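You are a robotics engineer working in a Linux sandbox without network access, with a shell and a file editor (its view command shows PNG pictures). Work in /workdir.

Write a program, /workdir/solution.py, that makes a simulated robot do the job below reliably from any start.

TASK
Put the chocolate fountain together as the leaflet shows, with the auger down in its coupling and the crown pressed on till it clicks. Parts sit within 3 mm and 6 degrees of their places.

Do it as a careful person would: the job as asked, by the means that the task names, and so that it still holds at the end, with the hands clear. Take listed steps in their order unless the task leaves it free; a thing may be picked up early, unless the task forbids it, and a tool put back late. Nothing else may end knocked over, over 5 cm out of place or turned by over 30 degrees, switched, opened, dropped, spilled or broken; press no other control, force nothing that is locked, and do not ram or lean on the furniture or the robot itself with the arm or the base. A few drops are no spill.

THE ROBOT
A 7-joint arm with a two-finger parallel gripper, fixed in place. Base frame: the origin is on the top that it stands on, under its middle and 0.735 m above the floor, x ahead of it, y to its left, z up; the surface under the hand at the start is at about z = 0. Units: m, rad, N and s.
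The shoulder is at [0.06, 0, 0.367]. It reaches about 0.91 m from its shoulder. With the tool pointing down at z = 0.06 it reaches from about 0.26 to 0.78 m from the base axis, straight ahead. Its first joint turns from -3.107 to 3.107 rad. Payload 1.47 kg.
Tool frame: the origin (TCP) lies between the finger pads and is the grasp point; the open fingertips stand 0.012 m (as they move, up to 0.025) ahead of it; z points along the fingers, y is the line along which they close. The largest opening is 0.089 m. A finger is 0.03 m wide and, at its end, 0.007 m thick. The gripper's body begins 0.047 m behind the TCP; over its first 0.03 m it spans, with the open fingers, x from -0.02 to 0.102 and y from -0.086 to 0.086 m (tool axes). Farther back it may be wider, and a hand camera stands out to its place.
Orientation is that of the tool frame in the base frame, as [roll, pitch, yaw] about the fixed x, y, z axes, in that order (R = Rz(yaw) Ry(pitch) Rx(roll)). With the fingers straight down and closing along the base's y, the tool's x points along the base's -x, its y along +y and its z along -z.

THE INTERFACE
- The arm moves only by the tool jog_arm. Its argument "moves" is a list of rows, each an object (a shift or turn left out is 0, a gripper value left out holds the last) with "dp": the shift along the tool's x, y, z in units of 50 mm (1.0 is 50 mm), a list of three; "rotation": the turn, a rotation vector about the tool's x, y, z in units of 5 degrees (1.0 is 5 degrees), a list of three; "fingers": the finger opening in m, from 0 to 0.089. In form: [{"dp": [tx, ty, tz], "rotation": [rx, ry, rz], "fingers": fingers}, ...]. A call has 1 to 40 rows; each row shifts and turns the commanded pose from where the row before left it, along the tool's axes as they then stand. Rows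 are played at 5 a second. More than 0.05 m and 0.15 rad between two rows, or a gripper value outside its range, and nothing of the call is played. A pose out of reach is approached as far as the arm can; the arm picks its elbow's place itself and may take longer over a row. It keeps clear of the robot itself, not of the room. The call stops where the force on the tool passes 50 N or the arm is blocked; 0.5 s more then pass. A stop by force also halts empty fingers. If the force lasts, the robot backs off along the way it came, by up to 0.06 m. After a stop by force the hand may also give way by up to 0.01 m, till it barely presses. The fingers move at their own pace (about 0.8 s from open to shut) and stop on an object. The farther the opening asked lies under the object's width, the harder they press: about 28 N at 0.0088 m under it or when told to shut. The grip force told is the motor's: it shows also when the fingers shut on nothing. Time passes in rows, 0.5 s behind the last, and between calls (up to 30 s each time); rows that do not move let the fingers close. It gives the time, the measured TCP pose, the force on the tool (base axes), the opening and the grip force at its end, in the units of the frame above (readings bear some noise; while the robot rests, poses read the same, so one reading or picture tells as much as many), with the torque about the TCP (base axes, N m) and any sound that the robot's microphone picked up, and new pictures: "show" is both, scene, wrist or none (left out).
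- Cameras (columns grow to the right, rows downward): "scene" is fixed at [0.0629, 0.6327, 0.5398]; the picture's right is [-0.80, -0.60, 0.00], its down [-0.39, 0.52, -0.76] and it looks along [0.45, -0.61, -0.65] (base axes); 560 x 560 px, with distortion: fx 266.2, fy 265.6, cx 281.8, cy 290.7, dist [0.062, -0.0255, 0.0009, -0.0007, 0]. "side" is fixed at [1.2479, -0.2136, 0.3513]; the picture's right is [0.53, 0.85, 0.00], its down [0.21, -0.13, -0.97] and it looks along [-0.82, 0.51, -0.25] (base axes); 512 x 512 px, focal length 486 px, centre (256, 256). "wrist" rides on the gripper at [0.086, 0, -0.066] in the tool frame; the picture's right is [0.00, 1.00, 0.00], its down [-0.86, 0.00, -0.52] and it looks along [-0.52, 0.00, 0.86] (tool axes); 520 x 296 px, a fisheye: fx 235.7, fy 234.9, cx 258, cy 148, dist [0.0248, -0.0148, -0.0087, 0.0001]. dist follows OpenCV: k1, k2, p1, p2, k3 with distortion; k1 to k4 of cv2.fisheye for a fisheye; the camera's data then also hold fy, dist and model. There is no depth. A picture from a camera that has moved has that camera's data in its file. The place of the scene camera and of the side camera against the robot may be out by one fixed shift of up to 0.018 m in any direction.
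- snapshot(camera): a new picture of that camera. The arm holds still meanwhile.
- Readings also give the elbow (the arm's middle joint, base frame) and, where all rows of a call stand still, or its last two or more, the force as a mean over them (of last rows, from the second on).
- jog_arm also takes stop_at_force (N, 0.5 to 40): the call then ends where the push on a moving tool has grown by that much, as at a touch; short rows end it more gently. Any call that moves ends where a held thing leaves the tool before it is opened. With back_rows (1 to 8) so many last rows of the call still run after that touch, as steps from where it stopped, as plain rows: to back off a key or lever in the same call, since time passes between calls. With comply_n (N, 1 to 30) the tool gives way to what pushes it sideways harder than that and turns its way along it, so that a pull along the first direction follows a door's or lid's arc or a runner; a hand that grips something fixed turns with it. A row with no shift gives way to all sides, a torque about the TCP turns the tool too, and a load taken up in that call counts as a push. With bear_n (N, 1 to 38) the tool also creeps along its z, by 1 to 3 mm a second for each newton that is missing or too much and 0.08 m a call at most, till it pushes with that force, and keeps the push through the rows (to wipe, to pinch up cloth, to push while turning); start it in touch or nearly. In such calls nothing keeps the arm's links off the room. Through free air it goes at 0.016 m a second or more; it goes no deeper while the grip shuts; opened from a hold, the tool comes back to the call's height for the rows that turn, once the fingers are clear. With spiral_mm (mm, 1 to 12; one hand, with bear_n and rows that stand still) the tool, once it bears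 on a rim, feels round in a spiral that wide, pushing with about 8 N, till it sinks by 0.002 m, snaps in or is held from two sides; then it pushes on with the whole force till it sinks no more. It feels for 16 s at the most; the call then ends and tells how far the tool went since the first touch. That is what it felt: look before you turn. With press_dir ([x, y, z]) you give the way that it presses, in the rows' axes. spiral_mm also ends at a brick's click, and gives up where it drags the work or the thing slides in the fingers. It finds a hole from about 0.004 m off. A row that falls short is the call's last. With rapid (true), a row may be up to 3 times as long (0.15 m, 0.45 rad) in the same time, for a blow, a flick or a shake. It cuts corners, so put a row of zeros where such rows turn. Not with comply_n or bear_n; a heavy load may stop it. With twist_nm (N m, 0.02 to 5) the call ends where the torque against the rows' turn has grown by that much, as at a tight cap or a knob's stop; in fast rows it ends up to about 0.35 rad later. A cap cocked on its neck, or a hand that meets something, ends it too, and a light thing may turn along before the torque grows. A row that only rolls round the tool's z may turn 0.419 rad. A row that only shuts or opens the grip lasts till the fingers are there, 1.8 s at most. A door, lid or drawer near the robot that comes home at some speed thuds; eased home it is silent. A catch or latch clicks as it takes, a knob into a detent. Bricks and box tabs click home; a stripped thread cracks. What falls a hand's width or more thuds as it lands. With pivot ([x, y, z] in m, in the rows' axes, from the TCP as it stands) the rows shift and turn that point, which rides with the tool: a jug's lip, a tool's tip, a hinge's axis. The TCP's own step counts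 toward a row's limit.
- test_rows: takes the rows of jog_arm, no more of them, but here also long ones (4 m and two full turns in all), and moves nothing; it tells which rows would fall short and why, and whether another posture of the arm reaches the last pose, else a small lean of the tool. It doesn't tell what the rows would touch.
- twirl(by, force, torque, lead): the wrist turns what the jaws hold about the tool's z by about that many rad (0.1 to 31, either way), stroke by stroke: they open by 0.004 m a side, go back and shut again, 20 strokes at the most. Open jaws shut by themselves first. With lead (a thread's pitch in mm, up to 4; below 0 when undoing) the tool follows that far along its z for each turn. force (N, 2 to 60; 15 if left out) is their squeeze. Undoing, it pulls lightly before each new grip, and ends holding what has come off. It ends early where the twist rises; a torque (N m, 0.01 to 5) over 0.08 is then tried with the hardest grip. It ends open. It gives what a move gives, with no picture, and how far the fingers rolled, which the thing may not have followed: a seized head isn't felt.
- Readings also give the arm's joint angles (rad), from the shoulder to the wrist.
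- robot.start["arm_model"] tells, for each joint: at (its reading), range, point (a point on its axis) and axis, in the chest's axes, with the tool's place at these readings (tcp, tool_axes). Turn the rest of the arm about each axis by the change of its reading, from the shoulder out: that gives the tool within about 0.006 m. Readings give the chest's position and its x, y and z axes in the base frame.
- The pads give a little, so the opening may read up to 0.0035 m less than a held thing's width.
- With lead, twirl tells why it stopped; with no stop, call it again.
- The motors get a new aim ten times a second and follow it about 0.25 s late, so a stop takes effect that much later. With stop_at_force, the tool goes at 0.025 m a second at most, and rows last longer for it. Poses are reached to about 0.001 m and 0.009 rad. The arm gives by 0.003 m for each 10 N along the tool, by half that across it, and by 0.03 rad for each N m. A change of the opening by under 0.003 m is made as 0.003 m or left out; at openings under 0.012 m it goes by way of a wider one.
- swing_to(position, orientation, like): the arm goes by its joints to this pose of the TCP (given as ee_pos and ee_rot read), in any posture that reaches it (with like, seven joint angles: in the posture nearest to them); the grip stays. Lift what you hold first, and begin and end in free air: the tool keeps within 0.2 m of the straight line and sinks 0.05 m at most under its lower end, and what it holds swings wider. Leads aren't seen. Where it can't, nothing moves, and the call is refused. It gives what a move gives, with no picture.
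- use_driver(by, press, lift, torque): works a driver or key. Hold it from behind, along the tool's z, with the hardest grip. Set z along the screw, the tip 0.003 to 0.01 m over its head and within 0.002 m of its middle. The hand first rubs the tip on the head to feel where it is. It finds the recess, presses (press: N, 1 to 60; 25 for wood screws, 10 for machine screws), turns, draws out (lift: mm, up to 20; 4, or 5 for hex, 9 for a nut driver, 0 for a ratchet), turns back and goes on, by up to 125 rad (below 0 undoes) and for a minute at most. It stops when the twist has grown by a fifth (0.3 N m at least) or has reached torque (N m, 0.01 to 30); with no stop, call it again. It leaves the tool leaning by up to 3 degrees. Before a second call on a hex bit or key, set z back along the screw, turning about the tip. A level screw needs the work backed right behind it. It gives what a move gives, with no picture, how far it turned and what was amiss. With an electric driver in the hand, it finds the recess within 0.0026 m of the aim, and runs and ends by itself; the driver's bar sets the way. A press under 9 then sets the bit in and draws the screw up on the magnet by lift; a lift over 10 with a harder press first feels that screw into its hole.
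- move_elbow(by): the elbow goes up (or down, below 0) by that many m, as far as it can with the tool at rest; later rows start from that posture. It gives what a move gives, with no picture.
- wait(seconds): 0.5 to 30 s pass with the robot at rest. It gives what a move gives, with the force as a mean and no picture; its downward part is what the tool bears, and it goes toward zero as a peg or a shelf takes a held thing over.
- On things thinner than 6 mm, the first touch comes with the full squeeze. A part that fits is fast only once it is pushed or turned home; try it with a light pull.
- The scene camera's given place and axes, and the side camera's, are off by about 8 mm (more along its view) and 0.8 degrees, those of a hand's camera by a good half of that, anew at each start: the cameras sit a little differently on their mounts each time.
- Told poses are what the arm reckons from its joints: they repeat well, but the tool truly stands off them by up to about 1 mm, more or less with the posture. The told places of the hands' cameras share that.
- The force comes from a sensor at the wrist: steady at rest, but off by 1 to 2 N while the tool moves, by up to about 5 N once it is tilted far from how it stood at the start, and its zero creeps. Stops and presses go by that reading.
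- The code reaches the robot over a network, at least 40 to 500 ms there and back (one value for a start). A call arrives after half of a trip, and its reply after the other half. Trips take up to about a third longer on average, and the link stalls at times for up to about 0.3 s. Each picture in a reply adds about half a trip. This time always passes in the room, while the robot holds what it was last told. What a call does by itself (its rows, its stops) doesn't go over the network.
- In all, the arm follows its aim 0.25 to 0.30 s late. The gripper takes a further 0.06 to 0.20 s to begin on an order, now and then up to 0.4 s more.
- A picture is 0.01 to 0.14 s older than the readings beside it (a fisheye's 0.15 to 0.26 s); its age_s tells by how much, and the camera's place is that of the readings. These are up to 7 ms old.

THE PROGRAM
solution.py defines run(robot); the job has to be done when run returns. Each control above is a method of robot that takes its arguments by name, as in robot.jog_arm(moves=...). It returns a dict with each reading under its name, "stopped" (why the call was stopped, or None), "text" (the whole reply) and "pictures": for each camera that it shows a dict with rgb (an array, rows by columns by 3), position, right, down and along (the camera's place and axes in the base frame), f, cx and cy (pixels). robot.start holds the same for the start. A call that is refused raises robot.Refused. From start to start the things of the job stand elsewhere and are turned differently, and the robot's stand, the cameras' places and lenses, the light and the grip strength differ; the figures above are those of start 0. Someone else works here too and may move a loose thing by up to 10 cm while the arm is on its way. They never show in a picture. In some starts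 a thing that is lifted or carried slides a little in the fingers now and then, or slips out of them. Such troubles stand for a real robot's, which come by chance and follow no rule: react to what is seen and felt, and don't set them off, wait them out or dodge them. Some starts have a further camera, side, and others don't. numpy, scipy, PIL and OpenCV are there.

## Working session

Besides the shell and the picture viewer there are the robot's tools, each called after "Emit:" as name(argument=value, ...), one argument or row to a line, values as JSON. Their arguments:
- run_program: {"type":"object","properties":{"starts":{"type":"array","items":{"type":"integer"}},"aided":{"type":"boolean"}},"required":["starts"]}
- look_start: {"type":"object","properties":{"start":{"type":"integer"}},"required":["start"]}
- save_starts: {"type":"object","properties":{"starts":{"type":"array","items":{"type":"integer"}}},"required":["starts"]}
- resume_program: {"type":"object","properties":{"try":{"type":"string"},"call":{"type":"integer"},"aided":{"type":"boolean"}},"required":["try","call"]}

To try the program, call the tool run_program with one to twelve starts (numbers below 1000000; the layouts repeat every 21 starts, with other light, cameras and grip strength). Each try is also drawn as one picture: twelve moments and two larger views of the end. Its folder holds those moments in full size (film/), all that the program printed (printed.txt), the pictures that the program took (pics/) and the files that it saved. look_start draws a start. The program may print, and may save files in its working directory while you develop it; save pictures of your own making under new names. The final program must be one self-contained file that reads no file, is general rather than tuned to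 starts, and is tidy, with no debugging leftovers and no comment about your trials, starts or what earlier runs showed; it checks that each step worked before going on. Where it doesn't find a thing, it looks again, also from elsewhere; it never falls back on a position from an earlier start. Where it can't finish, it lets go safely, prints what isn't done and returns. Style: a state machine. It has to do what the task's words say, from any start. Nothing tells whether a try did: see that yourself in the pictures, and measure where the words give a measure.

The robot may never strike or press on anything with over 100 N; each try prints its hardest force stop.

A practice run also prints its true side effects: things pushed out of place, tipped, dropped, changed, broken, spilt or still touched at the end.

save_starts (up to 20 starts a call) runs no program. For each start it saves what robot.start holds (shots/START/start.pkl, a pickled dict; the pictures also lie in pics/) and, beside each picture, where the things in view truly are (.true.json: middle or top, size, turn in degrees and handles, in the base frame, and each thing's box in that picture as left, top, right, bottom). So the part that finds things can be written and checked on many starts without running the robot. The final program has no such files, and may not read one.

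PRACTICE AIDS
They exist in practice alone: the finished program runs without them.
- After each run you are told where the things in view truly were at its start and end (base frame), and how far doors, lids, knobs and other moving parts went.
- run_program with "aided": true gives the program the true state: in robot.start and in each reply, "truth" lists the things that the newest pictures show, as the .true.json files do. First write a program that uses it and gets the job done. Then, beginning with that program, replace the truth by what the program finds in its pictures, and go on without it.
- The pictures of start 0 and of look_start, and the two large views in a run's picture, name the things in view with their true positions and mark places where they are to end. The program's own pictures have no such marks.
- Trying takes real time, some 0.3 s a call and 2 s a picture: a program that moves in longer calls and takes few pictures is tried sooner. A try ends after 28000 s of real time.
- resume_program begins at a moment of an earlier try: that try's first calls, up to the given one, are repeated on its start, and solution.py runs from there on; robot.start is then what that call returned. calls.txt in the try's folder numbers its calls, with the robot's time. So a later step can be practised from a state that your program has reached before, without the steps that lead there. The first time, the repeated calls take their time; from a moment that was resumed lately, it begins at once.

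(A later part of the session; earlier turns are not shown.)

Emit:
run_program(
  starts=[200,201,202,203,204,205,206,207,208,209],
)

```text
start 200: the program ran to its end; ended at 304 s after 151 calls; force stops 0; side effects: none; picture: runs/038_start200/film.png
truly, at the start (base frame, m): chocolate fountain base middle [0.509, -0.141, 0.05], turned -45.0 degrees; fountain basin middle [0.315, 0.12, 0.023], turned -45.0 degrees; drive coupling middle [0.275, -0.005, 0.017], turned 16.0 degrees; auger middle [0.404, -0.006, 0.071], turned -45.0 degrees; fountain tower middle [0.461, 0.051, 0.084], turned -45.0 degrees; lump sieve middle [0.675, -0.366, 0.017], turned -45.0 degrees; large tier middle [0.701, -0.225, 0.019], turned -45.0 degrees; medium tier middle [0.815, -0.324, 0.019], turned -45.0 degrees; small tier middle [0.595, -0.296, 0.019], turned -45.0 degrees; fountain crown middle [0.746, -0.439, 0.019], turned -45.0 degrees
truly, at the end (base frame, m): chocolate fountain base middle [0.509, -0.141, 0.05], turned -45.0 degrees; fountain basin middle [0.509, -0.142, 0.094], turned -120.0 degrees; drive coupling middle [0.351, -0.049, 0.017], turned 32.0 degrees; auger middle [0.404, -0.006, 0.071], turned -45.0 degrees; fountain tower middle [0.461, 0.051, 0.084], turned -45.0 degrees; lump sieve middle [0.675, -0.366, 0.017], turned -45.0 degrees; large tier middle [0.701, -0.225, 0.019], turned -45.0 degrees; medium tier middle [0.815, -0.324, 0.019], turned -45.0 degrees; small tier middle [0.595, -0.296, 0.019], turned -45.0 degrees; fountain crown middle [0.746, -0.439, 0.019], turned -45.0 degrees; basin tray middle [0.337, 0.069, 0.008], turned -45.0 degrees; chocolate fountain leaflet middle [0.708, 0.044, 0.133], turned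 -45.0 degrees
truly, parts that move: kitchen tap lever turns from 0 (shut) to 40 (open) degrees: -0 at the start, -0 to -0 on the way, -0 at the end; kitchen tap spout turns from 0 (shut) to 60 (open) degrees: 0 at the start, 0 to 0 on the way, 0 at the end
grasp, drive coupling: it has moved
grasp, drive coupling: the arm has no posture for it
grasp, drive coupling: the arm has no posture for it
grasp, drive coupling: the arm has no posture for it
grasp, drive coupling: the arm has no posture for it
grasp, drive coupling: the arm has no posture for it
grasp, drive coupling: the arm has no posture for it
grasp, drive coupling: the arm has no posture for it
grasp, drive coupling: the arm has no posture for it
Not done: the drive coupling is not fitted, the auger is not fitted, the tower is not fitted, the lump sieve is not fitted, the large tier is not fitted, the medium tier is not fitted, the small tier is not fitted, the crown is not fitted

start 201: the program ran to its end; ended at 531 s after 326 calls; force stops 0; side effects: none; picture: runs/038_start201/film.png
truly, at the start (base frame, m): chocolate fountain base middle [0.49, -0.21, 0.05], turned -180.0 degrees; fountain basin middle [0.812, -0.257, 0.023], turned 180.0 degrees; drive coupling middle [0.697, -0.22, 0.017], turned -138.0 degrees; auger middle [0.66, -0.232, 0.071], turned 180.0 degrees; fountain tower middle [0.66, -0.312, 0.084], turned 180.0 degrees; lump sieve middle [0.214, -0.169, 0.017], turned 180.0 degrees; large tier middle [0.295, -0.287, 0.019], turned 180.0 degrees; medium tier middle [0.145, -0.297, 0.019], turned -180.0 degrees; small tier middle [0.32, -0.162, 0.019], turned -180.0 degrees; fountain crown middle [0.112, -0.167, 0.019], turned -180.0 degrees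; tier tray middle [0.22, -0.237, 0.006], turned -180.0 degrees; plug middle [0.08, -0.696, 0.191], turned 0.0 degrees; chocolate fountain leaflet middle [0.468, -0.485, 0.133], turned -178.0 degrees
truly, at the end (base frame, m): chocolate fountain base middle [0.49, -0.21, 0.05], turned -180.0 degrees; fountain basin middle [0.49, -0.21, 0.094], turned 70.0 degrees; drive coupling middle [0.49, -0.21, 0.1], turned -180.0 degrees; auger middle [0.49, -0.21, 0.168], turned -180.0 degrees; fountain tower middle [0.489, -0.211, 0.159], turned -170.0 degrees; lump sieve middle [0.489, -0.21, 0.092], turned -16.0 degrees; large tier middle [0.489, -0.211, 0.128], turned 178.0 degrees; medium tier middle [0.489, -0.211, 0.164], turned -180.0 degrees; small tier middle [0.489, -0.211, 0.2], turned -149.0 degrees; fountain crown middle [0.489, -0.211, 0.244], turned 135.0 degrees; chocolate fountain leaflet middle [0.468, -0.485, 0.133], turned -178.0 degrees; tier tray middle [0.22, -0.237, 0.006], turned 180.0 degrees
The fountain is together and its crown has clicked.

start 202: the program ran to its end; ended at 605 s after 328 calls; force stops 0; side effects: none; picture: runs/038_start202/film.png
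truly, at the start (base frame, m): chocolate fountain base middle [0.49, -0.21, 0.05], turned -180.0 degrees; fountain basin middle [0.812, -0.257, 0.023], turned 180.0 degrees; drive coupling middle [0.718, -0.149, 0.017], turned 66.0 degrees; auger middle [0.66, -0.232, 0.071], turned 180.0 degrees; fountain tower middle [0.66, -0.312, 0.084], turned 180.0 degrees; lump sieve middle [0.214, -0.169, 0.017], turned 180.0 degrees; large tier middle [0.295, -0.287, 0.019], turned 180.0 degrees; medium tier middle [0.145, -0.297, 0.019], turned -180.0 degrees; small tier middle [0.32, -0.162, 0.019], turned -180.0 degrees; fountain crown middle [0.112, -0.167, 0.019], turned -180.0 degrees
truly, at the end (base frame, m): chocolate fountain base middle [0.49, -0.21, 0.05], turned -180.0 degrees; fountain basin middle [0.49, -0.21, 0.094], turned 70.0 degrees; drive coupling middle [0.49, -0.21, 0.1], turned 91.0 degrees; auger middle [0.491, -0.21, 0.168], turned -179.0 degrees; fountain tower middle [0.491, -0.21, 0.159], turned 175.0 degrees; lump sieve middle [0.491, -0.209, 0.092], turned -20.0 degrees; large tier middle [0.491, -0.21, 0.127], turned 175.0 degrees; medium tier middle [0.491, -0.21, 0.164], turned 180.0 degrees; small tier middle [0.491, -0.21, 0.2], turned -151.0 degrees; fountain crown middle [0.491, -0.21, 0.244], turned 135.0 degrees; chocolate fountain leaflet middle [0.45, -0.489, 0.133], turned -176.0 degrees; tier tray middle [0.22, -0.237, 0.006], turned -180.0 degrees
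The fountain is together and its crown has clicked.

start 203: the program ran to its end; ended at 452 s after 322 calls; force stops 0; side effects: none; picture: runs/038_start203/film.png
truly, at the start (base frame, m): chocolate fountain base middle [0.495, 0.198, 0.05], turned -135.0 degrees; fountain basin middle [0.771, 0.416, 0.023], turned -135.0 degrees; drive coupling middle [0.633, 0.463, 0.017], turned -28.0 degrees; auger middle [0.646, 0.325, 0.071], turned -135.0 degrees; fountain tower middle [0.703, 0.269, 0.084], turned -135.0 degrees; lump sieve middle [0.271, 0.032, 0.017], turned -135.0 degrees; large tier middle [0.412, 0.006, 0.019], turned -135.0 degrees; medium tier middle [0.313, -0.108, 0.019], turned -135.0 degrees; small tier middle [0.341, 0.112, 0.019], turned -135.0 degrees; fountain crown middle [0.197, -0.039, 0.019], turned -135.0 degrees; tier tray middle [0.323, -0.012, 0.006], turned -135.0 degrees; plug middle [0.549, -0.436, 0.191], turned 45.0 degrees; chocolate fountain leaflet middle [0.76, 0.071, 0.133], turned -132.0 degrees; kitchen tap spout middle [0.829, -0.226, 0.448], turned to 0.0 degrees (shut 0.0, open 60.0); kitchen tap lever middle [0.882, -0.143, 0.247], turned to -0.0 degrees (shut 0.0, open 40.0)
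truly, at the end (base frame, m): chocolate fountain base middle [0.495, 0.198, 0.05], turned -135.0 degrees; fountain basin middle [0.495, 0.198, 0.094], turned 165.0 degrees; drive coupling middle [0.495, 0.198, 0.1], turned -45.0 degrees; auger middle [0.496, 0.198, 0.168], turned -135.0 degrees; fountain tower middle [0.496, 0.199, 0.159], turned -145.0 degrees; lump sieve middle [0.496, 0.198, 0.092], turned 75.0 degrees; large tier middle [0.496, 0.199, 0.128], turned 180.0 degrees; medium tier middle [0.496, 0.199, 0.164], turned -165.0 degrees; small tier middle [0.496, 0.199, 0.2], turned -105.0 degrees; fountain crown middle [0.496, 0.199, 0.244], turned 144.0 degrees; chocolate fountain leaflet middle [0.76, 0.071, 0.133], turned -132.0 degrees; tier tray middle [0.323, -0.012, 0.006], turned -135.0 degrees
truly, parts that move: kitchen tap spout turns from 0 (shut) to 60 (open) degrees: 0 at the start, 0 to 0 on the way, 0 at the end; kitchen tap lever turns from 0 (shut) to 40 (open) degrees: -0 at the start, -0 to -0 on the way, -0 at the end
The fountain is together and its crown has clicked.

start 204: the program ran to its end; ended at 467 s after 330 calls; force stops 0; side effects: none; picture: runs/038_start204/film.png
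truly, at the start (base frame, m): chocolate fountain base middle [0.49, -0.21, 0.05], turned -180.0 degrees; fountain basin middle [0.812, -0.257, 0.023], turned 180.0 degrees; drive coupling middle [0.688, -0.174, 0.017], turned -158.0 degrees; auger middle [0.66, -0.232, 0.071], turned 180.0 degrees; fountain tower middle [0.66, -0.312, 0.084], turned 180.0 degrees; lump sieve middle [0.214, -0.169, 0.017], turned 180.0 degrees; large tier middle [0.295, -0.287, 0.019], turned 180.0 degrees; medium tier middle [0.145, -0.297, 0.019], turned -180.0 degrees; small tier middle [0.32, -0.162, 0.019], turned -180.0 degrees; fountain crown middle [0.112, -0.167, 0.019], turned -180.0 degrees; plug middle [0.08, -0.696, 0.191], turned 0.0 degrees; tier tray middle [0.22, -0.237, 0.006], turned -180.0 degrees; chocolate fountain leaflet middle [0.518, -0.493, 0.133], turned -179.0 degrees; kitchen tap spout middle [0.427, -0.746, 0.448], turned to 0.0 degrees (shut 0.0, open 60.0)
truly, at the end (base frame, m): chocolate fountain base middle [0.492, -0.213, 0.05], turned -180.0 degrees; fountain basin middle [0.492, -0.213, 0.094], turned 74.0 degrees; drive coupling middle [0.492, -0.213, 0.1], turned 180.0 degrees; auger middle [0.493, -0.213, 0.168], turned 180.0 degrees; fountain tower middle [0.492, -0.213, 0.159], turned 176.0 degrees; lump sieve middle [0.492, -0.213, 0.092], turned -18.0 degrees; large tier middle [0.492, -0.213, 0.127], turned 176.0 degrees; medium tier middle [0.492, -0.213, 0.163], turned 176.0 degrees; small tier middle [0.492, -0.213, 0.199], turned -154.0 degrees; fountain crown middle [0.492, -0.213, 0.244], turned 136.0 degrees; chocolate fountain leaflet middle [0.518, -0.493, 0.133], turned -179.0 degrees; tier tray middle [0.22, -0.237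, 0.006], turned -180.0 degrees
truly, parts that move: kitchen tap spout turns from 0 (shut) to 60 (open) degrees: 0 at the start, 0 to 0 on the way, 0 at the end
The fountain is together and its crown has clicked.

start 205: the program ran to its end; ended at 524 s after 349 calls; force stops 0; side effects: none; picture: runs/038_start205/film.png
truly, at the start (base frame, m): chocolate fountain base middle [0.509, -0.141, 0.05], turned -45.0 degrees; fountain basin middle [0.293, 0.132, 0.023], turned -44.0 degrees; drive coupling middle [0.31, -0.055, 0.017], turned 136.0 degrees; auger middle [0.384, 0.008, 0.071], turned -44.0 degrees; fountain tower middle [0.44, 0.065, 0.084], turned -44.0 degrees; lump sieve middle [0.675, -0.366, 0.017], turned -45.0 degrees; large tier middle [0.701, -0.225, 0.019], turned -45.0 degrees; medium tier middle [0.815, -0.324, 0.019], turned -45.0 degrees; small tier middle [0.595, -0.296, 0.019], turned -45.0 degrees; fountain crown middle [0.738, -0.426, 0.019], turned -48.0 degrees; chocolate fountain leaflet middle [0.656, 0.093, 0.133], turned -44.0 degrees; basin tray middle [0.316, 0.081, 0.008], turned -44.0 degrees; kitchen tap lever middle [0.85, 0.246, 0.247], turned to -0.0 degrees (shut 0.0, open 40.0); dish cloth middle [0.853, 0.425, 0.177], its own corners [[0.954, 0.445, 0.174], [0.949, 0.45, 0.176], [0.946, 0.446, 0.177], [0.945, 0.437, 0.179]], 29% lying open
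truly, at the end (base frame, m): chocolate fountain base middle [0.509, -0.141, 0.05], turned -45.0 degrees; fountain basin middle [0.509, -0.142, 0.094], turned -119.0 degrees; drive coupling middle [0.509, -0.141, 0.1], turned 47.0 degrees; auger middle [0.509, -0.141, 0.168], turned -44.0 degrees; fountain tower middle [0.509, -0.142, 0.159], turned -91.0 degrees; lump sieve middle [0.509, -0.142, 0.092], turned 15.0 degrees; large tier middle [0.509, -0.143, 0.128], turned -44.0 degrees; medium tier middle [0.509, -0.143, 0.164], turned -15.0 degrees; small tier middle [0.509, -0.142, 0.2], turned 133.0 degrees; fountain crown middle [0.509, -0.142, 0.244], turned -13.0 degrees; chocolate fountain leaflet middle [0.656, 0.093, 0.133], turned -44.0 degrees; tier tray middle [0.719, -0.313, 0.006], turned -45.0 degrees; basin tray middle [0.316, 0.081, 0.008], turned -44.0 degrees
truly, parts that move: kitchen tap lever turns from 0 (shut) to 40 (open) degrees: -0 at the start, -0 to -0 on the way, -0 at the end; kitchen tap spout turns from 0 (shut) to 60 (open) degrees: 0 at the start, 0 to 0 on the way, 0 at the end
grasp, small tier: it has moved
The fountain is together and its crown has clicked.

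start 206: the program ran to its end; ended at 772 s after 447 calls; force stops 0; side effects: none; picture: runs/038_start206/film.png
truly, at the start (base frame, m): chocolate fountain base middle [0.46, 0.26, 0.05], turned 0.0 degrees; fountain basin middle [0.117, 0.307, 0.023], turned -1.0 degrees; drive coupling middle [0.268, 0.182, 0.017], turned 106.0 degrees; auger middle [0.269, 0.28, 0.071], turned -1.0 degrees; fountain tower middle [0.27, 0.36, 0.084], turned -1.0 degrees; lump sieve middle [0.738, 0.211, 0.017], turned 2.0 degrees; large tier middle [0.652, 0.325, 0.019], turned 2.0 degrees; medium tier middle [0.801, 0.342, 0.019], turned 2.0 degrees; small tier middle [0.632, 0.2, 0.019], turned 2.0 degrees; fountain crown middle [0.828, 0.23, 0.019], turned -97.0 degrees; basin tray middle [0.169, 0.286, 0.008], turned -1.0 degrees; chocolate fountain leaflet middle [0.418, 0.528, 0.133], turned 1.0 degrees
truly, at the end (base frame, m): chocolate fountain base middle [0.46, 0.26, 0.05], turned 0.0 degrees; fountain basin middle [0.46, 0.26, 0.094], turned -104.0 degrees; drive coupling middle [0.46, 0.26, 0.1], turned -180.0 degrees; auger middle [0.461, 0.259, 0.168], turned 0.0 degrees; fountain tower middle [0.461, 0.26, 0.159], turned -71.0 degrees; lump sieve middle [0.461, 0.259, 0.092], turned 75.0 degrees; large tier middle [0.461, 0.26, 0.128], turned 13.0 degrees; medium tier middle [0.46, 0.26, 0.164], turned 29.0 degrees; small tier middle [0.461, 0.26, 0.199], turned 49.0 degrees; fountain crown middle [0.461, 0.26, 0.244], turned -102.0 degrees; chocolate fountain leaflet middle [0.418, 0.528, 0.133], turned 1.0 degrees; basin tray middle [0.169, 0.286, 0.008], turned -1.0 degrees
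truly, parts that move: kitchen tap lever turns from 0 (shut) to 40 (open) degrees: -0 at the start, -0 to -0 on the way, -0 at the end; kitchen tap spout turns from 0 (shut) to 60 (open) degrees: 0 at the start, 0 to 0 on the way, 0 at the end
grasp, drive coupling: it is not where it was
lift, medium tier: a move was stopped: stopped in row 3: the held thing left the tool; the commanded pose is now the measured one
carry, small tier: a swing was stopped: the held thing left the tool; the commanded pose is now the measured one
The fountain is together and its crown has clicked.

start 207: the program ran to its end; ended at 598 s after 374 calls; force stops 0; side effects: none; picture: runs/038_start207/film.png
truly, at the start (base frame, m): chocolate fountain base middle [0.49, -0.21, 0.05], turned -180.0 degrees; fountain basin middle [0.834, -0.244, 0.023], turned -177.0 degrees; drive coupling middle [0.714, -0.235, 0.017], turned -82.0 degrees; auger middle [0.681, -0.226, 0.071], turned -177.0 degrees; fountain tower middle [0.684, -0.306, 0.084], turned -177.0 degrees; lump sieve middle [0.214, -0.169, 0.017], turned 180.0 degrees; large tier middle [0.295, -0.287, 0.019], turned 180.0 degrees; medium tier middle [0.145, -0.297, 0.019], turned -180.0 degrees; small tier middle [0.32, -0.162, 0.019], turned -180.0 degrees; fountain crown middle [0.112, -0.167, 0.019], turned -180.0 degrees
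truly, at the end (base frame, m): chocolate fountain base middle [0.49, -0.21, 0.05], turned -180.0 degrees; fountain basin middle [0.49, -0.211, 0.094], turned 65.0 degrees; drive coupling middle [0.49, -0.21, 0.1], turned -88.0 degrees; auger middle [0.49, -0.21, 0.168], turned -178.0 degrees; fountain tower middle [0.491, -0.211, 0.159], turned 168.0 degrees; lump sieve middle [0.491, -0.21, 0.092], turned 18.0 degrees; large tier middle [0.49, -0.211, 0.128], turned -177.0 degrees; medium tier middle [0.491, -0.211, 0.163], turned -102.0 degrees; small tier middle [0.491, -0.211, 0.199], turned 168.0 degrees; fountain crown middle [0.491, -0.211, 0.244], turned 136.0 degrees; chocolate fountain leaflet middle [0.513, -0.493, 0.133], turned 175.0 degrees; tier tray middle [0.22, -0.237, 0.006], turned 180.0 degrees
truly, parts that move: kitchen tap lever turns from 0 (shut) to 40 (open) degrees: -0 at the start, -0 to -0 on the way, -0 at the end; kitchen tap spout turns from 0 (shut) to 60 (open) degrees: 0 at the start, 0 to 0 on the way, 0 at the end
lift, lump sieve: a move was stopped: stopped in row 3: the held thing left the tool; the commanded pose is now the measured one
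The fountain is together and its crown has clicked.

start 208: the program ran to its end; ended at 528 s after 319 calls; force stops 0; side effects: none; picture: runs/038_start208/film.png
truly, at the start (base frame, m): chocolate fountain base middle [0.509, -0.141, 0.05], turned -45.0 degrees; fountain basin middle [0.315, 0.119, 0.023], turned -45.0 degrees; drive coupling middle [0.301, -0.047, 0.017], turned 171.0 degrees; auger middle [0.404, -0.006, 0.071], turned -45.0 degrees; fountain tower middle [0.461, 0.051, 0.084], turned -45.0 degrees; lump sieve middle [0.669, -0.367, 0.017], turned -46.0 degrees; large tier middle [0.697, -0.227, 0.019], turned -46.0 degrees; medium tier middle [0.809, -0.328, 0.019], turned -46.0 degrees; small tier middle [0.59, -0.296, 0.019], turned -46.0 degrees; fountain crown middle [0.738, -0.442, 0.019], turned -46.0 degrees; basin tray middle [0.337, 0.069, 0.008], turned -45.0 degrees; chocolate fountain leaflet middle [0.691, 0.077, 0.133], turned -42.0 degrees
truly, at the end (base frame, m): chocolate fountain base middle [0.509, -0.141, 0.05], turned -45.0 degrees; fountain basin middle [0.509, -0.142, 0.094], turned -120.0 degrees; drive coupling middle [0.509, -0.141, 0.1], turned 137.0 degrees; auger middle [0.509, -0.141, 0.168], turned -43.0 degrees; fountain tower middle [0.509, -0.142, 0.159], turned -101.0 degrees; lump sieve middle [0.509, -0.141, 0.092], turned 15.0 degrees; large tier middle [0.509, -0.142, 0.128], turned -46.0 degrees; medium tier middle [0.508, -0.142, 0.164], turned -16.0 degrees; small tier middle [0.509, -0.142, 0.2], turned -1.0 degrees; fountain crown middle [0.509, -0.142, 0.244], turned -12.0 degrees; chocolate fountain leaflet middle [0.691, 0.077, 0.133], turned -42.0 degrees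; tier tray middle [0.714, -0.316, 0.006], turned -46.0 degrees; basin tray middle [0.337, 0.069, 0.008], turned -45.0 degrees
truly, parts that move: kitchen tap lever turns from 0 (shut) to 40 (open) degrees: -0 at the start, -0 to -0 on the way, -0 at the end; kitchen tap spout turns from 0 (shut) to 60 (open) degrees: 0 at the start, 0 to 0 on the way, 0 at the end
The fountain is together and its crown has clicked.

start 209: the program ran to its end; ended at 531 s after 328 calls; force stops 0; side effects: none; picture: runs/038_start209/film.png
truly, at the start (base frame, m): chocolate fountain base middle [0.46, 0.26, 0.05], turned 0.0 degrees; fountain basin middle [0.138, 0.307, 0.023], turned 0.0 degrees; drive coupling middle [0.252, 0.224, 0.017], turned 117.0 degrees; auger middle [0.29, 0.282, 0.071], turned 0.0 degrees; fountain tower middle [0.29, 0.362, 0.084], turned 0.0 degrees; lump sieve middle [0.736, 0.219, 0.017], turned 0.0 degrees; large tier middle [0.655, 0.337, 0.019], turned 0.0 degrees; medium tier middle [0.805, 0.347, 0.019], turned 0.0 degrees; small tier middle [0.63, 0.212, 0.019], turned 0.0 degrees; fountain crown middle [0.838, 0.217, 0.019], turned 0.0 degrees; basin tray middle [0.19, 0.287, 0.008], turned 0.0 degrees; chocolate fountain leaflet middle [0.411, 0.531, 0.133], turned -1.0 degrees
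truly, at the end (base frame, m): chocolate fountain base middle [0.46, 0.26, 0.05], turned 0.0 degrees; fountain basin middle [0.46, 0.26, 0.094], turned -65.0 degrees; drive coupling middle [0.46, 0.26, 0.1], turned 90.0 degrees; auger middle [0.46, 0.26, 0.168], turned 0.0 degrees; fountain tower middle [0.46, 0.26, 0.159], turned -46.0 degrees; lump sieve middle [0.461, 0.26, 0.092], turned 70.0 degrees; large tier middle [0.461, 0.26, 0.127], turned 12.0 degrees; medium tier middle [0.461, 0.261, 0.164], turned 24.0 degrees; small tier middle [0.46, 0.26, 0.199], turned 44.0 degrees; fountain crown middle [0.46, 0.26, 0.244], turned 135.0 degrees; chocolate fountain leaflet middle [0.411, 0.531, 0.133], turned -1.0 degrees; tier tray middle [0.73, 0.287, 0.006], turned 0.0 degrees; basin tray middle [0.19, 0.287, 0.008], turned 0.0 degrees
truly, parts that move: kitchen tap lever turns from 0 (shut) to 40 (open) degrees: -0 at the start, -0 to -0 on the way, -0 at the end
The fountain is together and its crown has clicked.
```

View /workdir/runs/038_start200/film.png

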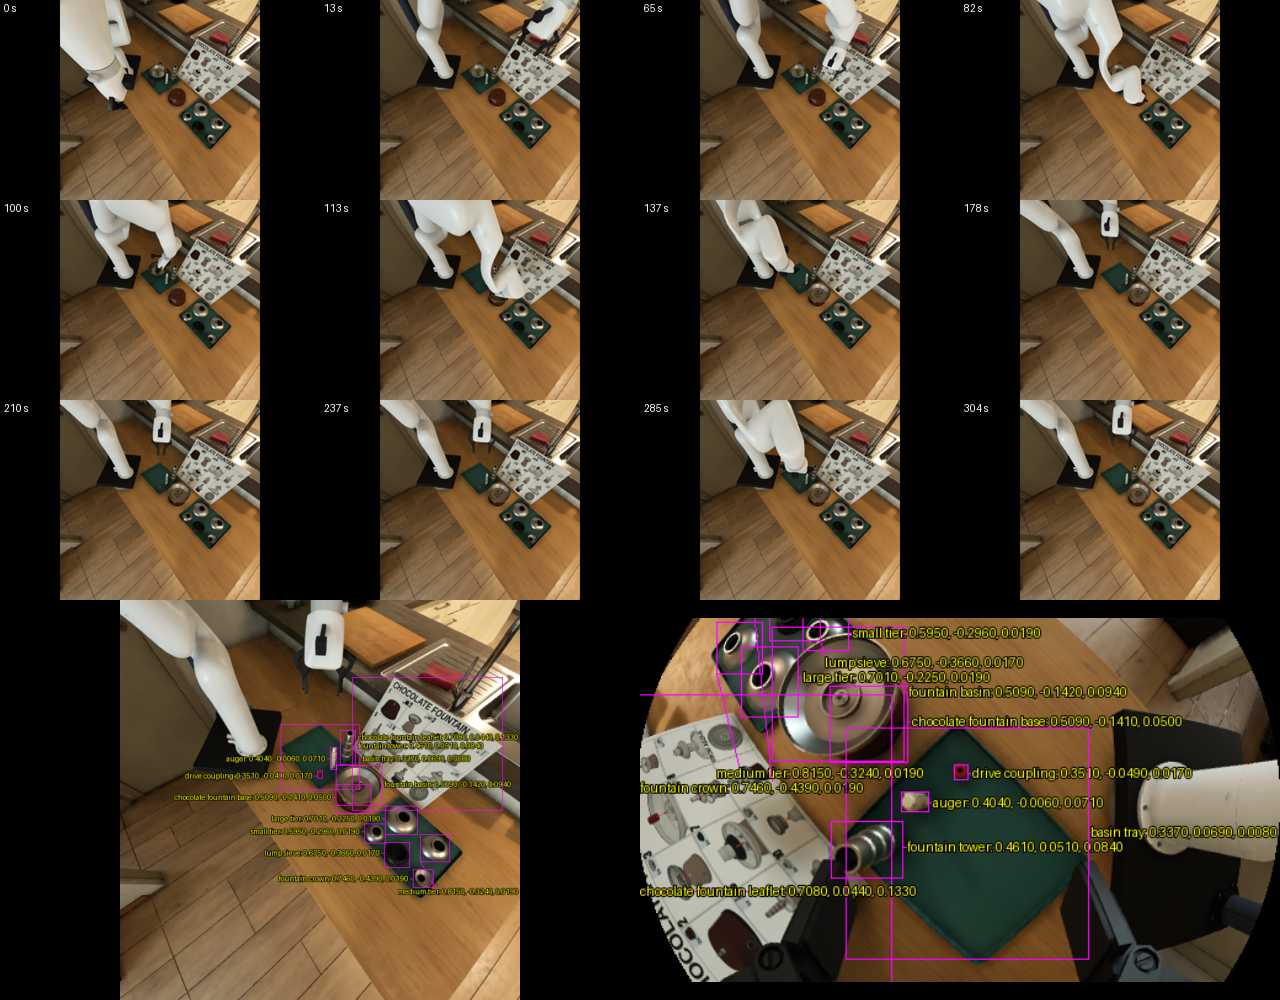

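```bash
cd /workdir && cat src/20_arm.py; sed -n 66,135p src/10_parts.py
```

```text
# ---------------------------------------------------------------- the arm and the room

OPEN = 0.089
FELL_SHORT = "it fell short"
PAD_HALF_WIDTH = 0.015
CAMERA_IN_TOOL = np.array([0.086, 0.0, -0.066])
# Balls (x, y, z, radius in tool axes) that cover the gripper's body, its rear box and the camera.
HAND_BALLS = np.array(
    [(0, y, z, r) for y in (-0.027, 0, 0.027) for z, r in ((-0.069, 0.027), (-0.1, 0.031), (-0.135, 0.036))]
    + [(-0.045, y, z, 0.015) for y in (-0.009, 0.009) for z in (-0.089, -0.11)]
    + [(0.09, 0, -0.081, 0.022), (0.06, 0, -0.1, 0.009), (0, 0, -0.175, 0.04)])
NO_LOAD = np.zeros((0, 4))
PLATE = np.array([[-0.15, -0.128, 0.065], [0.137, 0.222, 0.103]])
ROBOT_POSTS = [(0.06, 0.0, 0.066, 0.0, 0.43), (-0.11, 0.18, 0.04, 0.0, 1.2)]


def fingertip(gap):
    """How far the fingertips stand ahead of the TCP; they swing forward as they close."""
    return 0.012 + np.sqrt(0.055 ** 2 - (0.0355 - (OPEN - gap) / 2) ** 2) - 0.042


def finger_balls(gap):
    """Balls over both fingers, from their tips to their linkage."""
    finger = [(x, r, back, r) for x in (-0.011, 0, 0.011)
              for back, r in ((0.003, 0.004), (0.014, 0.004), (0.03, 0.005))]
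    finger += [(0, 0.005, 0.047, 0.012), (0, 0.024, 0.064, 0.014)]
    return np.array([(x, side * (gap / 2 + out), fingertip(gap) - back, r)
                     for side in (-1, 1) for x, out, back, r in finger])


class Chain:
    """Kinematics of the arm for many postures at once."""

    def __init__(self, start):
        model, chest = start["arm_model"], np.array(start["chest position"])
        self.zero = np.array(model["at"])
        self.low, self.high = np.array(model["range"]).T
        self.low[5] = 0.05  # The wrist always bends the same way, so that no move has to flip it.
        self.points = np.array(model["point"]) + chest
        self.axes = np.array(model["axis"]) / np.linalg.norm(model["axis"], axis=1)[:, None]
        self.tcp = np.array(model["tcp"]) + chest
        self.tool = Rotation.from_matrix(np.array(model["tool_axes"]).T).as_matrix()
        self.shoulder = self.points[0]

    def forward(self, joints):
        """TCP, tool axes, joint points and joint axes of each posture."""
        joints = np.atleast_2d(joints)
        rot, shift = np.tile(np.eye(3), (len(joints), 1, 1)), np.zeros((len(joints), 3))
        points, axes = [], []
        for point, axis, angle in zip(self.points, self.axes, (joints - self.zero).T):
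            points.append(rot @ point + shift)
            axes.append(rot @ axis)
            rot = rot @ turn(np.outer(angle, axis))
            shift = points[-1] - rot @ point
        return rot @ self.tcp + shift, rot @ self.tool, np.stack(points, 1), np.stack(axes, 1)

    def solve(self, places, axes, seeds, rounds=30):
        """Postures near the seeds, with the third joint kept, and whether each reaches its pose."""
        joints = np.array(seeds, float)
        for _ in range(rounds):
            tcp, tool, points, joint_axes = self.forward(joints)
            error = np.hstack([places - tcp, 0.3 * turn_vector(axes @ tool.transpose(0, 2, 1))])
            columns = np.concatenate([np.cross(joint_axes, tcp[:, None] - points), 0.3 * joint_axes], 2)
            columns[:, 2] = 0
            normal = columns.transpose(0, 2, 1) @ columns + 5e-5 * np.eye(6)
            step = (columns @ np.linalg.solve(normal, error[..., None]))[..., 0]
            step /= np.maximum(1, np.abs(step).max(1, keepdims=True) / 0.5)
            joints = np.clip(joints + step, self.low + 0.05, self.high - 0.05)
        return joints, np.linalg.norm(error, axis=1) < 5e-4

    def seeds(self, place):
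        """Postures to start from: with the elbow up, and with the elbow out to either side."""
        way = bearing(place - self.shoulder)
        wrists = (0, 0.9, 0), (1.2, 0.9, 1), (-1.2, 0.9, -1), (0, 1.2, 2.4), (0, 1.2, -2.4)
        return ([(way, 0.4, 0, 1.8, *wrist) for wrist in wrists]
                + [(way - 0.9 * side, 0.9, side, 2.1, -side, 1.3, roll) for side in (-1, 1) for roll in (-2.3, 0, 2.3)])

    def strain(self, joints):
        """A cost that grows near the joints' limits and with a stretched elbow."""
        room = np.minimum(joints - self.low, self.high - joints).min(-1)
        return 4 * np.maximum(0, 0.4 - room) + 3 * np.maximum(0, 0.95 - joints[..., 3])

    @staticmethod
    def link_balls(tool, points, axes):
        """Balls over the wrist (the first three), the forearm and the elbow."""
        wrist, knee = points[:, 4], points[:, 6] - 0.097 * tool[:, :, 2]
        centres = [(knee + points[:, 6]) / 2, knee, wrist]
        centres += [wrist - back * axes[:, 4] for back in (0.06, 0.12, 0.18, 0.24, 0.3)] + [points[:, 3]]
        return np.stack(centres, 1), np.array([0.042, 0.048, 0.065, 0.06, 0.052, 0.052, 0.055, 0.06, 0.075])


def post_gaps(centres, posts):
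    """Distances from points to the nearest of some upright cylinders (x, y, radius, foot, top)."""
    if not posts:
        return np.full(centres.shape[:-1], 1.0)
    x, y, radius, foot, top = np.array(posts).T
    side = np.hypot(centres[..., :1] - x, centres[..., 1:2] - y) - radius
    above = np.maximum(centres[..., 2:] - top, foot - centres[..., 2:])
    outside = np.hypot(np.maximum(side, 0), np.maximum(above, 0))
    return (outside + np.minimum(np.maximum(side, above), 0)).min(-1)


def plate_gap(centres):
    """Distances from points to the plate that the robot stands on, which overhangs the table."""
    beyond = np.maximum(PLATE[0] - centres, centres - PLATE[1])
    return np.linalg.norm(np.maximum(beyond, 0), axis=-1) + np.minimum(beyond.max(-1), 0)


@dataclass
class Room:
    """What the arm has to keep clear of."""
    posts: list
    work: list
    leaflet: tuple = None

    def gaps(self, centres, with_work=True):
        gaps = post_gaps(centres, self.posts + (self.work if with_work else []))
        gaps = np.minimum(gaps, plate_gap(centres))
        if self.leaflet is not None:
            foot, back = self.leaflet
            depth, z = (centres - foot) @ back, centres[..., 2]
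            board = np.maximum(0.45 * z - 0.89 * depth, z - 0.275)
            gaps = np.minimum(gaps, np.minimum(board, 0.24 - depth))
        return gaps


@dataclass
class Plan:
    """A route of tool poses and the posture in which it begins."""
    cost: float
    route: list
    joints: np.ndarray


class Arm:
    """Moves the robot and plans clear ways for it."""

    def __init__(self, robot):
        self.robot, self.chain = robot, Chain(robot.start)
        self.load, self.sounds = NO_LOAD, []
        self.read(robot.start)
        self.aim = self.place, self.axes

    def read(self, reply):
        self.reply = reply
        self.place = np.array(reply["ee_pos"])
        self.axes = Rotation.from_euler("xyz", reply["ee_rot"]).as_matrix()
        self.joints = np.array(reply["joint angles"])
        self.gap = reply["finger_gap"]
        self.sounds += [reply["heard"]] if "heard" in reply else []

    # ---- planning

    def clearance(self, joints, room, gap=None, load=None, at_work=False):
        """The least free room of each posture. At work, the hand may touch what it works on."""
        tcp, tool, points, axes = self.chain.forward(joints)
        links, link_radii = self.chain.link_balls(tool, points, axes)
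        balls = np.vstack([HAND_BALLS, finger_balls(gap or self.gap), self.load if load is None else load])
        hand = tcp[:, None] + balls[:, :3] @ tool.transpose(0, 2, 1)
        lifted = len(HAND_BALLS) if at_work else len(balls)
        gaps = [room.gaps(links) - link_radii, links[..., 2] - link_radii,
                post_gaps(links[:, :3], ROBOT_POSTS) - link_radii[:3],
                post_gaps(links, ROBOT_POSTS[1:]) - link_radii,
                room.gaps(hand, not at_work) - balls[:, 3], post_gaps(hand, ROBOT_POSTS) - balls[:, 3],
                (hand[..., 2] - balls[:, 3] - TRAY_RIM)[:, :lifted]]
        return np.hstack(gaps).min(1)

    def plans(self, routes, room, costs=0.0, **hand):
        """The ways to follow one of the routes (lists of tool poses), best first.

        The hand's balls are a little generous: at work they may overlap a thing, as a last resort.
        """
        seeds = np.array([self.chain.seeds(route[0][0]) for route in routes])
        which = np.repeat(np.arange(len(routes)), seeds.shape[1])
        joints = seeds.reshape(-1, 7)
        cost = np.broadcast_to(costs, len(routes))[which].astype(float)
        free, strain, first = np.ones(len(which)), np.zeros(len(which)), None
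        for stage in range(len(routes[0])):
            places = np.array([routes[k][stage][0] for k in which])
            axes = np.array([routes[k][stage][1] for k in which])
            before = joints
            joints, good = self.chain.solve(places, axes, joints, 15 if stage else 35)
            free = np.minimum(free, self.clearance(joints, room, **hand))
            strain = np.maximum(strain, self.chain.strain(joints))
            if stage:
                good &= (free > -0.004) & (np.abs(joints - before).max(1) < 0.9)
            else:
                good &= free > 0.003
                first, cost = joints, cost + 40 * np.maximum(0, 0.015 - free)
            which, joints, cost, free, strain, first = (v[good] for v in (which, joints, cost, free, strain, first))
            if not len(which):
                return []
        cost += strain + 60 * np.maximum(0, 0.025 - free) + 600 * np.maximum(0, 0.004 - free)
        cost += 0.5 * np.abs(first[:, 2]) + 0.06 * np.abs(first - self.joints).sum(1)
        plans = {}
        for k in np.argsort(cost):
            plans.setdefault((which[k], *np.round(first[k], 1)), Plan(cost[k], routes[which[k]], first[k]))
        return list(plans.values())

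    def ladder(self, joints, room):
        """Postures that take the tool up step by step, aside where things or the arm's reach are in the way."""
        shifts = np.array([rise * UP + side * level(angle) for rise, side in ((0.05, 0.025), (0.05, 0.05), (0.03, 0.06))
                           for angle in around(10)] + [0.05 * UP])
        rungs = [joints]
        for _ in range(7):
            tcp, tool, _, _ = self.chain.forward(rungs[-1])
            seeds = np.tile(rungs[-1], (len(shifts), 1))
            found, good = self.chain.solve(tcp + shifts, np.repeat(tool, len(shifts), 0), seeds, 15)
            if not good.any():
                break
            free = np.minimum(self.clearance(found, room), self.clearance((found + seeds) / 2, room))
            cost = 100 * np.maximum(0, 0.03 - free) + self.chain.strain(found) + 0.5 * np.abs(found - seeds).max(1)
            cost += 3 * np.hypot(shifts[:, 0], shifts[:, 1]) - 15 * shifts[:, 2]
            rungs.append(found[good][cost[good].argmin()])
        return rungs

    def way_to(self, goal, room):
        """Postures that lead to the goal, as low and as few as the things in the way allow."""
        ends = np.array([self.joints, goal])
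        end_places, end_free = self.chain.forward(ends)[0], self.clearance(ends, room)

        def spare(start, end):
            joints = np.linspace(start, end, 3 + int(np.abs(end - start).max() / 0.05))
            from_ends = np.linalg.norm(self.chain.forward(joints)[0][:, None] - end_places, axis=2)
            return (self.clearance(joints, room) - np.minimum(0.025, (end_free - 0.002 + 0.2 * from_ends).min(1))).min()

        if spare(*ends) >= 0:
            return [goal]
        ups, downs = self.ladder(self.joints, room), self.ladder(goal, room)
        best = -1.0, None
        for i, j in sorted(np.ndindex(len(ups), len(downs)), key=sum):
            best = max(best, (spare(ups[i], downs[j]), ups[:i + 1] + downs[j::-1]), key=lambda entry: entry[0])
            if best[0] >= 0:
                break
        rungs, way, at = best[1], [], 0
        while at < len(rungs) - 1:
            ahead = next((k for k in range(len(rungs) - 1, at + 1, -1) if spare(rungs[at], rungs[k]) >= 0), at + 1)
            if spare(rungs[at], rungs[ahead]) < -0.012:
                raise NoWay("there is no clear way for the arm")
            at = ahead
            way.append(rungs[at])
        return way

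    # ---- moving

    def begin(self, plans, room):
        """Goes to the beginning of the first plan that the robot can carry out, and returns that plan."""
        for plan in plans[:8]:
            try:
                self.travel(plan.joints, room)
            except NoWay:
                continue
            if len(plan.route) == 1 or self.can_follow(plan.route[1:]):
                return plan
        raise NoWay("the arm has no posture for it")

    def travel(self, goal, room):
        """Swings to a posture, in legs short enough to stay on the checked way."""
        for corner in self.way_to(goal, room):
            start = self.joints
            tcp = self.chain.forward(np.linspace(start, corner, 9))[0]
            bow = np.linalg.norm(tcp - np.linspace(tcp[0], tcp[-1], 9), axis=1).max()
            sag = min(tcp[0, 2], tcp[-1, 2]) - tcp[:, 2].min()
            legs = 1 + int(np.sqrt(max(bow / 0.08, sag / 0.025)))
            for joints in np.linspace(start, corner, legs + 1)[1:]:
                self.swing(joints)

    def swing(self, joints, halvings=2):
        """One swing; where the robot refuses it, its halves in turn."""
        tcp, tool, _, _ = self.chain.forward(joints)
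        try:
            reply = self.robot.swing_to(position=tcp[0].tolist(), like=joints.tolist(),
                                        orientation=Rotation.from_matrix(tool[0]).as_euler("xyz").tolist())
        except self.robot.Refused as refusal:
            if not halvings:
                raise NoWay(f"the arm refused a swing: {refusal}") from None
            self.swing((self.joints + joints) / 2, halvings - 1)
            self.swing(joints, halvings - 1)
            return
        self.read(reply)
        self.aim = tcp[0], tool[0]
        if reply["stopped"]:
            self.aim = self.place, self.axes
            raise Trouble(f"a swing was stopped: {reply['stopped']}")

    @staticmethod
    def row(start, end):
        return {"dp": (start[1].T @ (end[0] - start[0]) / 0.05).tolist(),
                "rotation": (np.degrees(turn_vector(start[1].T @ end[1])) / 5).tolist()}

    def rows_to(self, place, axes, step):
        shift, spin = place - self.aim[0], turn_vector(self.aim[1].T @ axes)
        count = 1 + int(max(np.linalg.norm(shift) / step, np.linalg.norm(spin) / 0.1))
        poses = [(self.aim[0] + shift * s, self.aim[1] @ turn(spin * s)) for s in np.linspace(0, 1, count + 1)]
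        return [self.row(a, b) for a, b in zip(poses, poses[1:])]

    def can_follow(self, poses):
        """Asks the robot whether it could jog through these poses from here."""
        poses = [self.aim] + list(poses)
        reply = self.robot.test_rows(moves=[self.row(a, b) for a, b in zip(poses, poses[1:])])
        return "would fall short" not in reply

    def jog(self, rows, **options):
        self.read(self.robot.jog_arm(moves=rows, show="none", **options))
        return self.reply["stopped"]

    def move(self, place, axes=None, step=0.03, **options):
        """A straight move; returns why it was stopped, or None."""
        axes = self.aim[1] if axes is None else axes
        rows = self.rows_to(place, axes, max(step, np.linalg.norm(place - self.aim[0]) / 38))
        stopped = self.jog(rows, **options)
        if not stopped and np.linalg.norm(self.place - place) > 0.003:
            stopped = FELL_SHORT
        self.aim = (self.place, self.axes) if stopped else (np.array(place), axes)
        return stopped

    def go(self, place, axes=None, **options):
        """A straight move through free air. After a press, the first try may only take up the arm's give."""
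        axes = self.aim[1] if axes is None else axes
        stopped = self.move(place, axes, **options)
        if stopped == FELL_SHORT:
            stopped = self.move(place, axes, **options)
        if stopped:
            raise Trouble(f"a move was stopped: {stopped}")

    def shift(self, by, **options):
        return self.move(self.aim[0] + by, **options)

    def fingers(self, gap):
        self.jog([{"fingers": float(np.clip(gap, 0, OPEN))}] * 2)

    def rest(self, seconds=0.5):
        self.read(self.robot.wait(seconds=seconds))

    def bring(self, point, target, axes=None, within=0.0004, tries=3):
        """Brings a point that rides with the tool to a target, against the play of the joints."""
        axes = self.aim[1] if axes is None else axes
        self.go(target - axes @ point, axes, step=0.015)
        for _ in range(tries):
            error = target - self.place - self.axes @ point
            if np.hypot(error[0], error[1]) < within and abs(error[2]) < 0.001:
                break
            self.go(self.aim[0] + 0.7 * error)

    def bear(self, force, aside=0 * UP, **options):
        """Presses straight down with a force, while the tool shifts aside."""
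        place, axes = self.aim
        rows = [self.row(self.aim, (place + aside / 3, axes))] * 3 + [{}] * 3
        stopped = self.jog(rows, bear_n=force, press_dir=(axes.T @ -UP).tolist(), **options)
        self.aim = self.place, self.axes
        return stopped



@dataclass
class Part:
    """A part, how it is held and where it goes.

    width, opening: the grip's width and that of the fingers as they come; depth: how far under the top
    the pads reach; leans: the tool's leans in degrees, best first; entry, seat: the foot's height on the
    fountain where it can first touch and where it ends; square: whether it sits on a square.
    """
    name: str
    shape: Shape
    width: float
    opening: float
    depth: float
    leans: tuple
    entry: float
    seat: float
    square: bool = False


BASE = Shape(
    [[(0, 0.099), (0.004, 0.099), (0.004, 0.086), (0.0073, 0.086), (0.0073, 0.075), (0.058, 0.075), (0.075, 0.006),
      (0.075, 0)]],
    [(0.0073, 0.086, STEP), (0.058, 0.075, STEP), (0.075, 0.003, STEP)],
    (("maroon", 1, 0.02, 0.075), ("maroon", 1, 0.05, 0.075), ("maroon", -1, 0.1, 0.03)))
SHAFT_PAINT = (("grey", 1, 0.003, 0.09),)
BASIN = Part("basin", Shape(
    [[(0.0076, 0), (0.0076, 0.011), (0.0115, 0.011), (0.0115, 0.003), (0.0262, 0.003), (0.0262, 0.0135),
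      (0.029, 0.0135), (0.029, 0.003), (0.06, 0.003), (0.081, 0.027), (0.081, 0.038), (0.083, 0.038),
      (0.083, 0.026), (0.061, 0)]],
    [(0.0076, 0.011, STEP), *rim(0.0262, 0.029, 0.0135), *rim(0.0809, 0.083, 0.038)],
    (("steel", 1, 0.045, 0.003), ("steel", 1, 0.07, 0.015), ("pale", -1, 0.092, 0.035))),
    0.058, 0.072, 0.033, (30, 15, 0, 40, 46), 0.1, 0.075)
COUPLING = Part("drive coupling", Shape(
    [[(0, 0.026), (0.009, 0.026), (0.009, 0)]],
    [(0.0092, 0.026, STEP), (0.009, 0, STEP)],
    (("red", 1, 0.0065, 0.026), ("red", 1, 0.006, 0.013), ("red", -1, 0.02, 0.015))),
    0.018, 0.027, 0.017, (30, 15, 45, 0, 55, 63, -15), 0.099, 0.087, square=True)
AUGER = Part("auger", Shape(
    [[(0, 0.133), (0.0065, 0.133), (0.0065, 0.117), (0.011, 0.117), (0.011, 0.014), (0.004, 0.012), (0.004, 0)]],
    [(0.0064, 0.133, STEP)],
    (("cream", 1, 0.004, 0.133), ("steel", 1, 0.005, 0.08), ("steel", 1, 0.005, 0.03), ("pale", -1, 0.02, 0.03),
     ("cream", -1, 0.014, 0.133))),
    0.013, 0.04, 0.015, (30, 15, 0, 40), 0.113, 0.101, square=True)
TOWER = Part("tower", Shape(
    [[(0.0123, 0.12), (0.0123, 0.16), (0.0164, 0.16), (0.0164, 0.125), (0.019, 0.122), (0.019, 0.089),
      (0.0217, 0.086), (0.0217, 0.053), (0.0244, 0.05), (0.0244, 0)]],
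    [(0.0123, 0.16, STEP), (0.0164, 0.16, STEP)],
    (("steel", 1, 0.014, 0.16), ("dark", 1, 0.007, 0.16)),
    ((0.0244, 0), (0.0244, 0.05), (0.0217, 0.086), (0.019, 0.122))),
    0.033, 0.05, 0.03, (30, 15, 0, 40), 0.235, 0.079)
SIEVE = Part("lump sieve", dome(0.0249, 0.0449, 0.025, "black"), 0.058, 0.071, 0.009, (63, 66), 0.23, 0.079)
LARGE = Part("large tier", dome(0.0222, 0.0619, 0.03, "steel"), 0.053, 0.067, 0.009, (45, 55, 62), 0.23, 0.112)
MEDIUM = Part("medium tier", dome(0.0195, 0.0499, 0.03, "steel"), 0.048, 0.062, 0.009, (40, 30, 55, 15), 0.23, 0.148)
SMALL = Part("small tier", dome(0.017, 0.039, 0.03, "steel"), 0.043, 0.057, 0.009, (35, 20, 50, 0), 0.23, 0.184)
CROWN = Part("crown", Shape(
    [[(0.0122, 0.012), (0.0122, 0.0135), (0.025, 0.021), (0.0263, 0.029), (0.028, 0.029), (0.0266, 0.0205),
      (0.0205, 0.013), (0.0205, 0), (0.017, 0), (0.017, 0.012), (0.0122, 0.012)]],
    [(0.0122, 0.0135, STEP), *rim(0.0263, 0.028, 0.029)],
    (("steel", 1, 0.018, 0.018), ("dark", 1, 0.007, 0.0135), ("pale", -1, 0.035, 0.025)),
    ((0.0205, 0), (0.0205, 0.012), (0.028, 0.029))),
    0.056, 0.069, 0.011, (30, 15, 45, 0, 55, -15), 0.241, 0.231)
CROWN_RIM = replace(CROWN.shape, rings=CROWN.shape.rings[1:])
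LEAFLET_ORDER = [BASIN, COUPLING, AUGER, TOWER, SIEVE, LARGE, MEDIUM, SMALL, CROWN]
DOMES = SIEVE, LARGE, MEDIUM, SMALL
TRAY_FLOOR, TRAY_RIM, SOCKET_TOP = 0.004, 0.012, 0.018


def fountain_shape(count):
    """The base with the first `count` parts on it.
```

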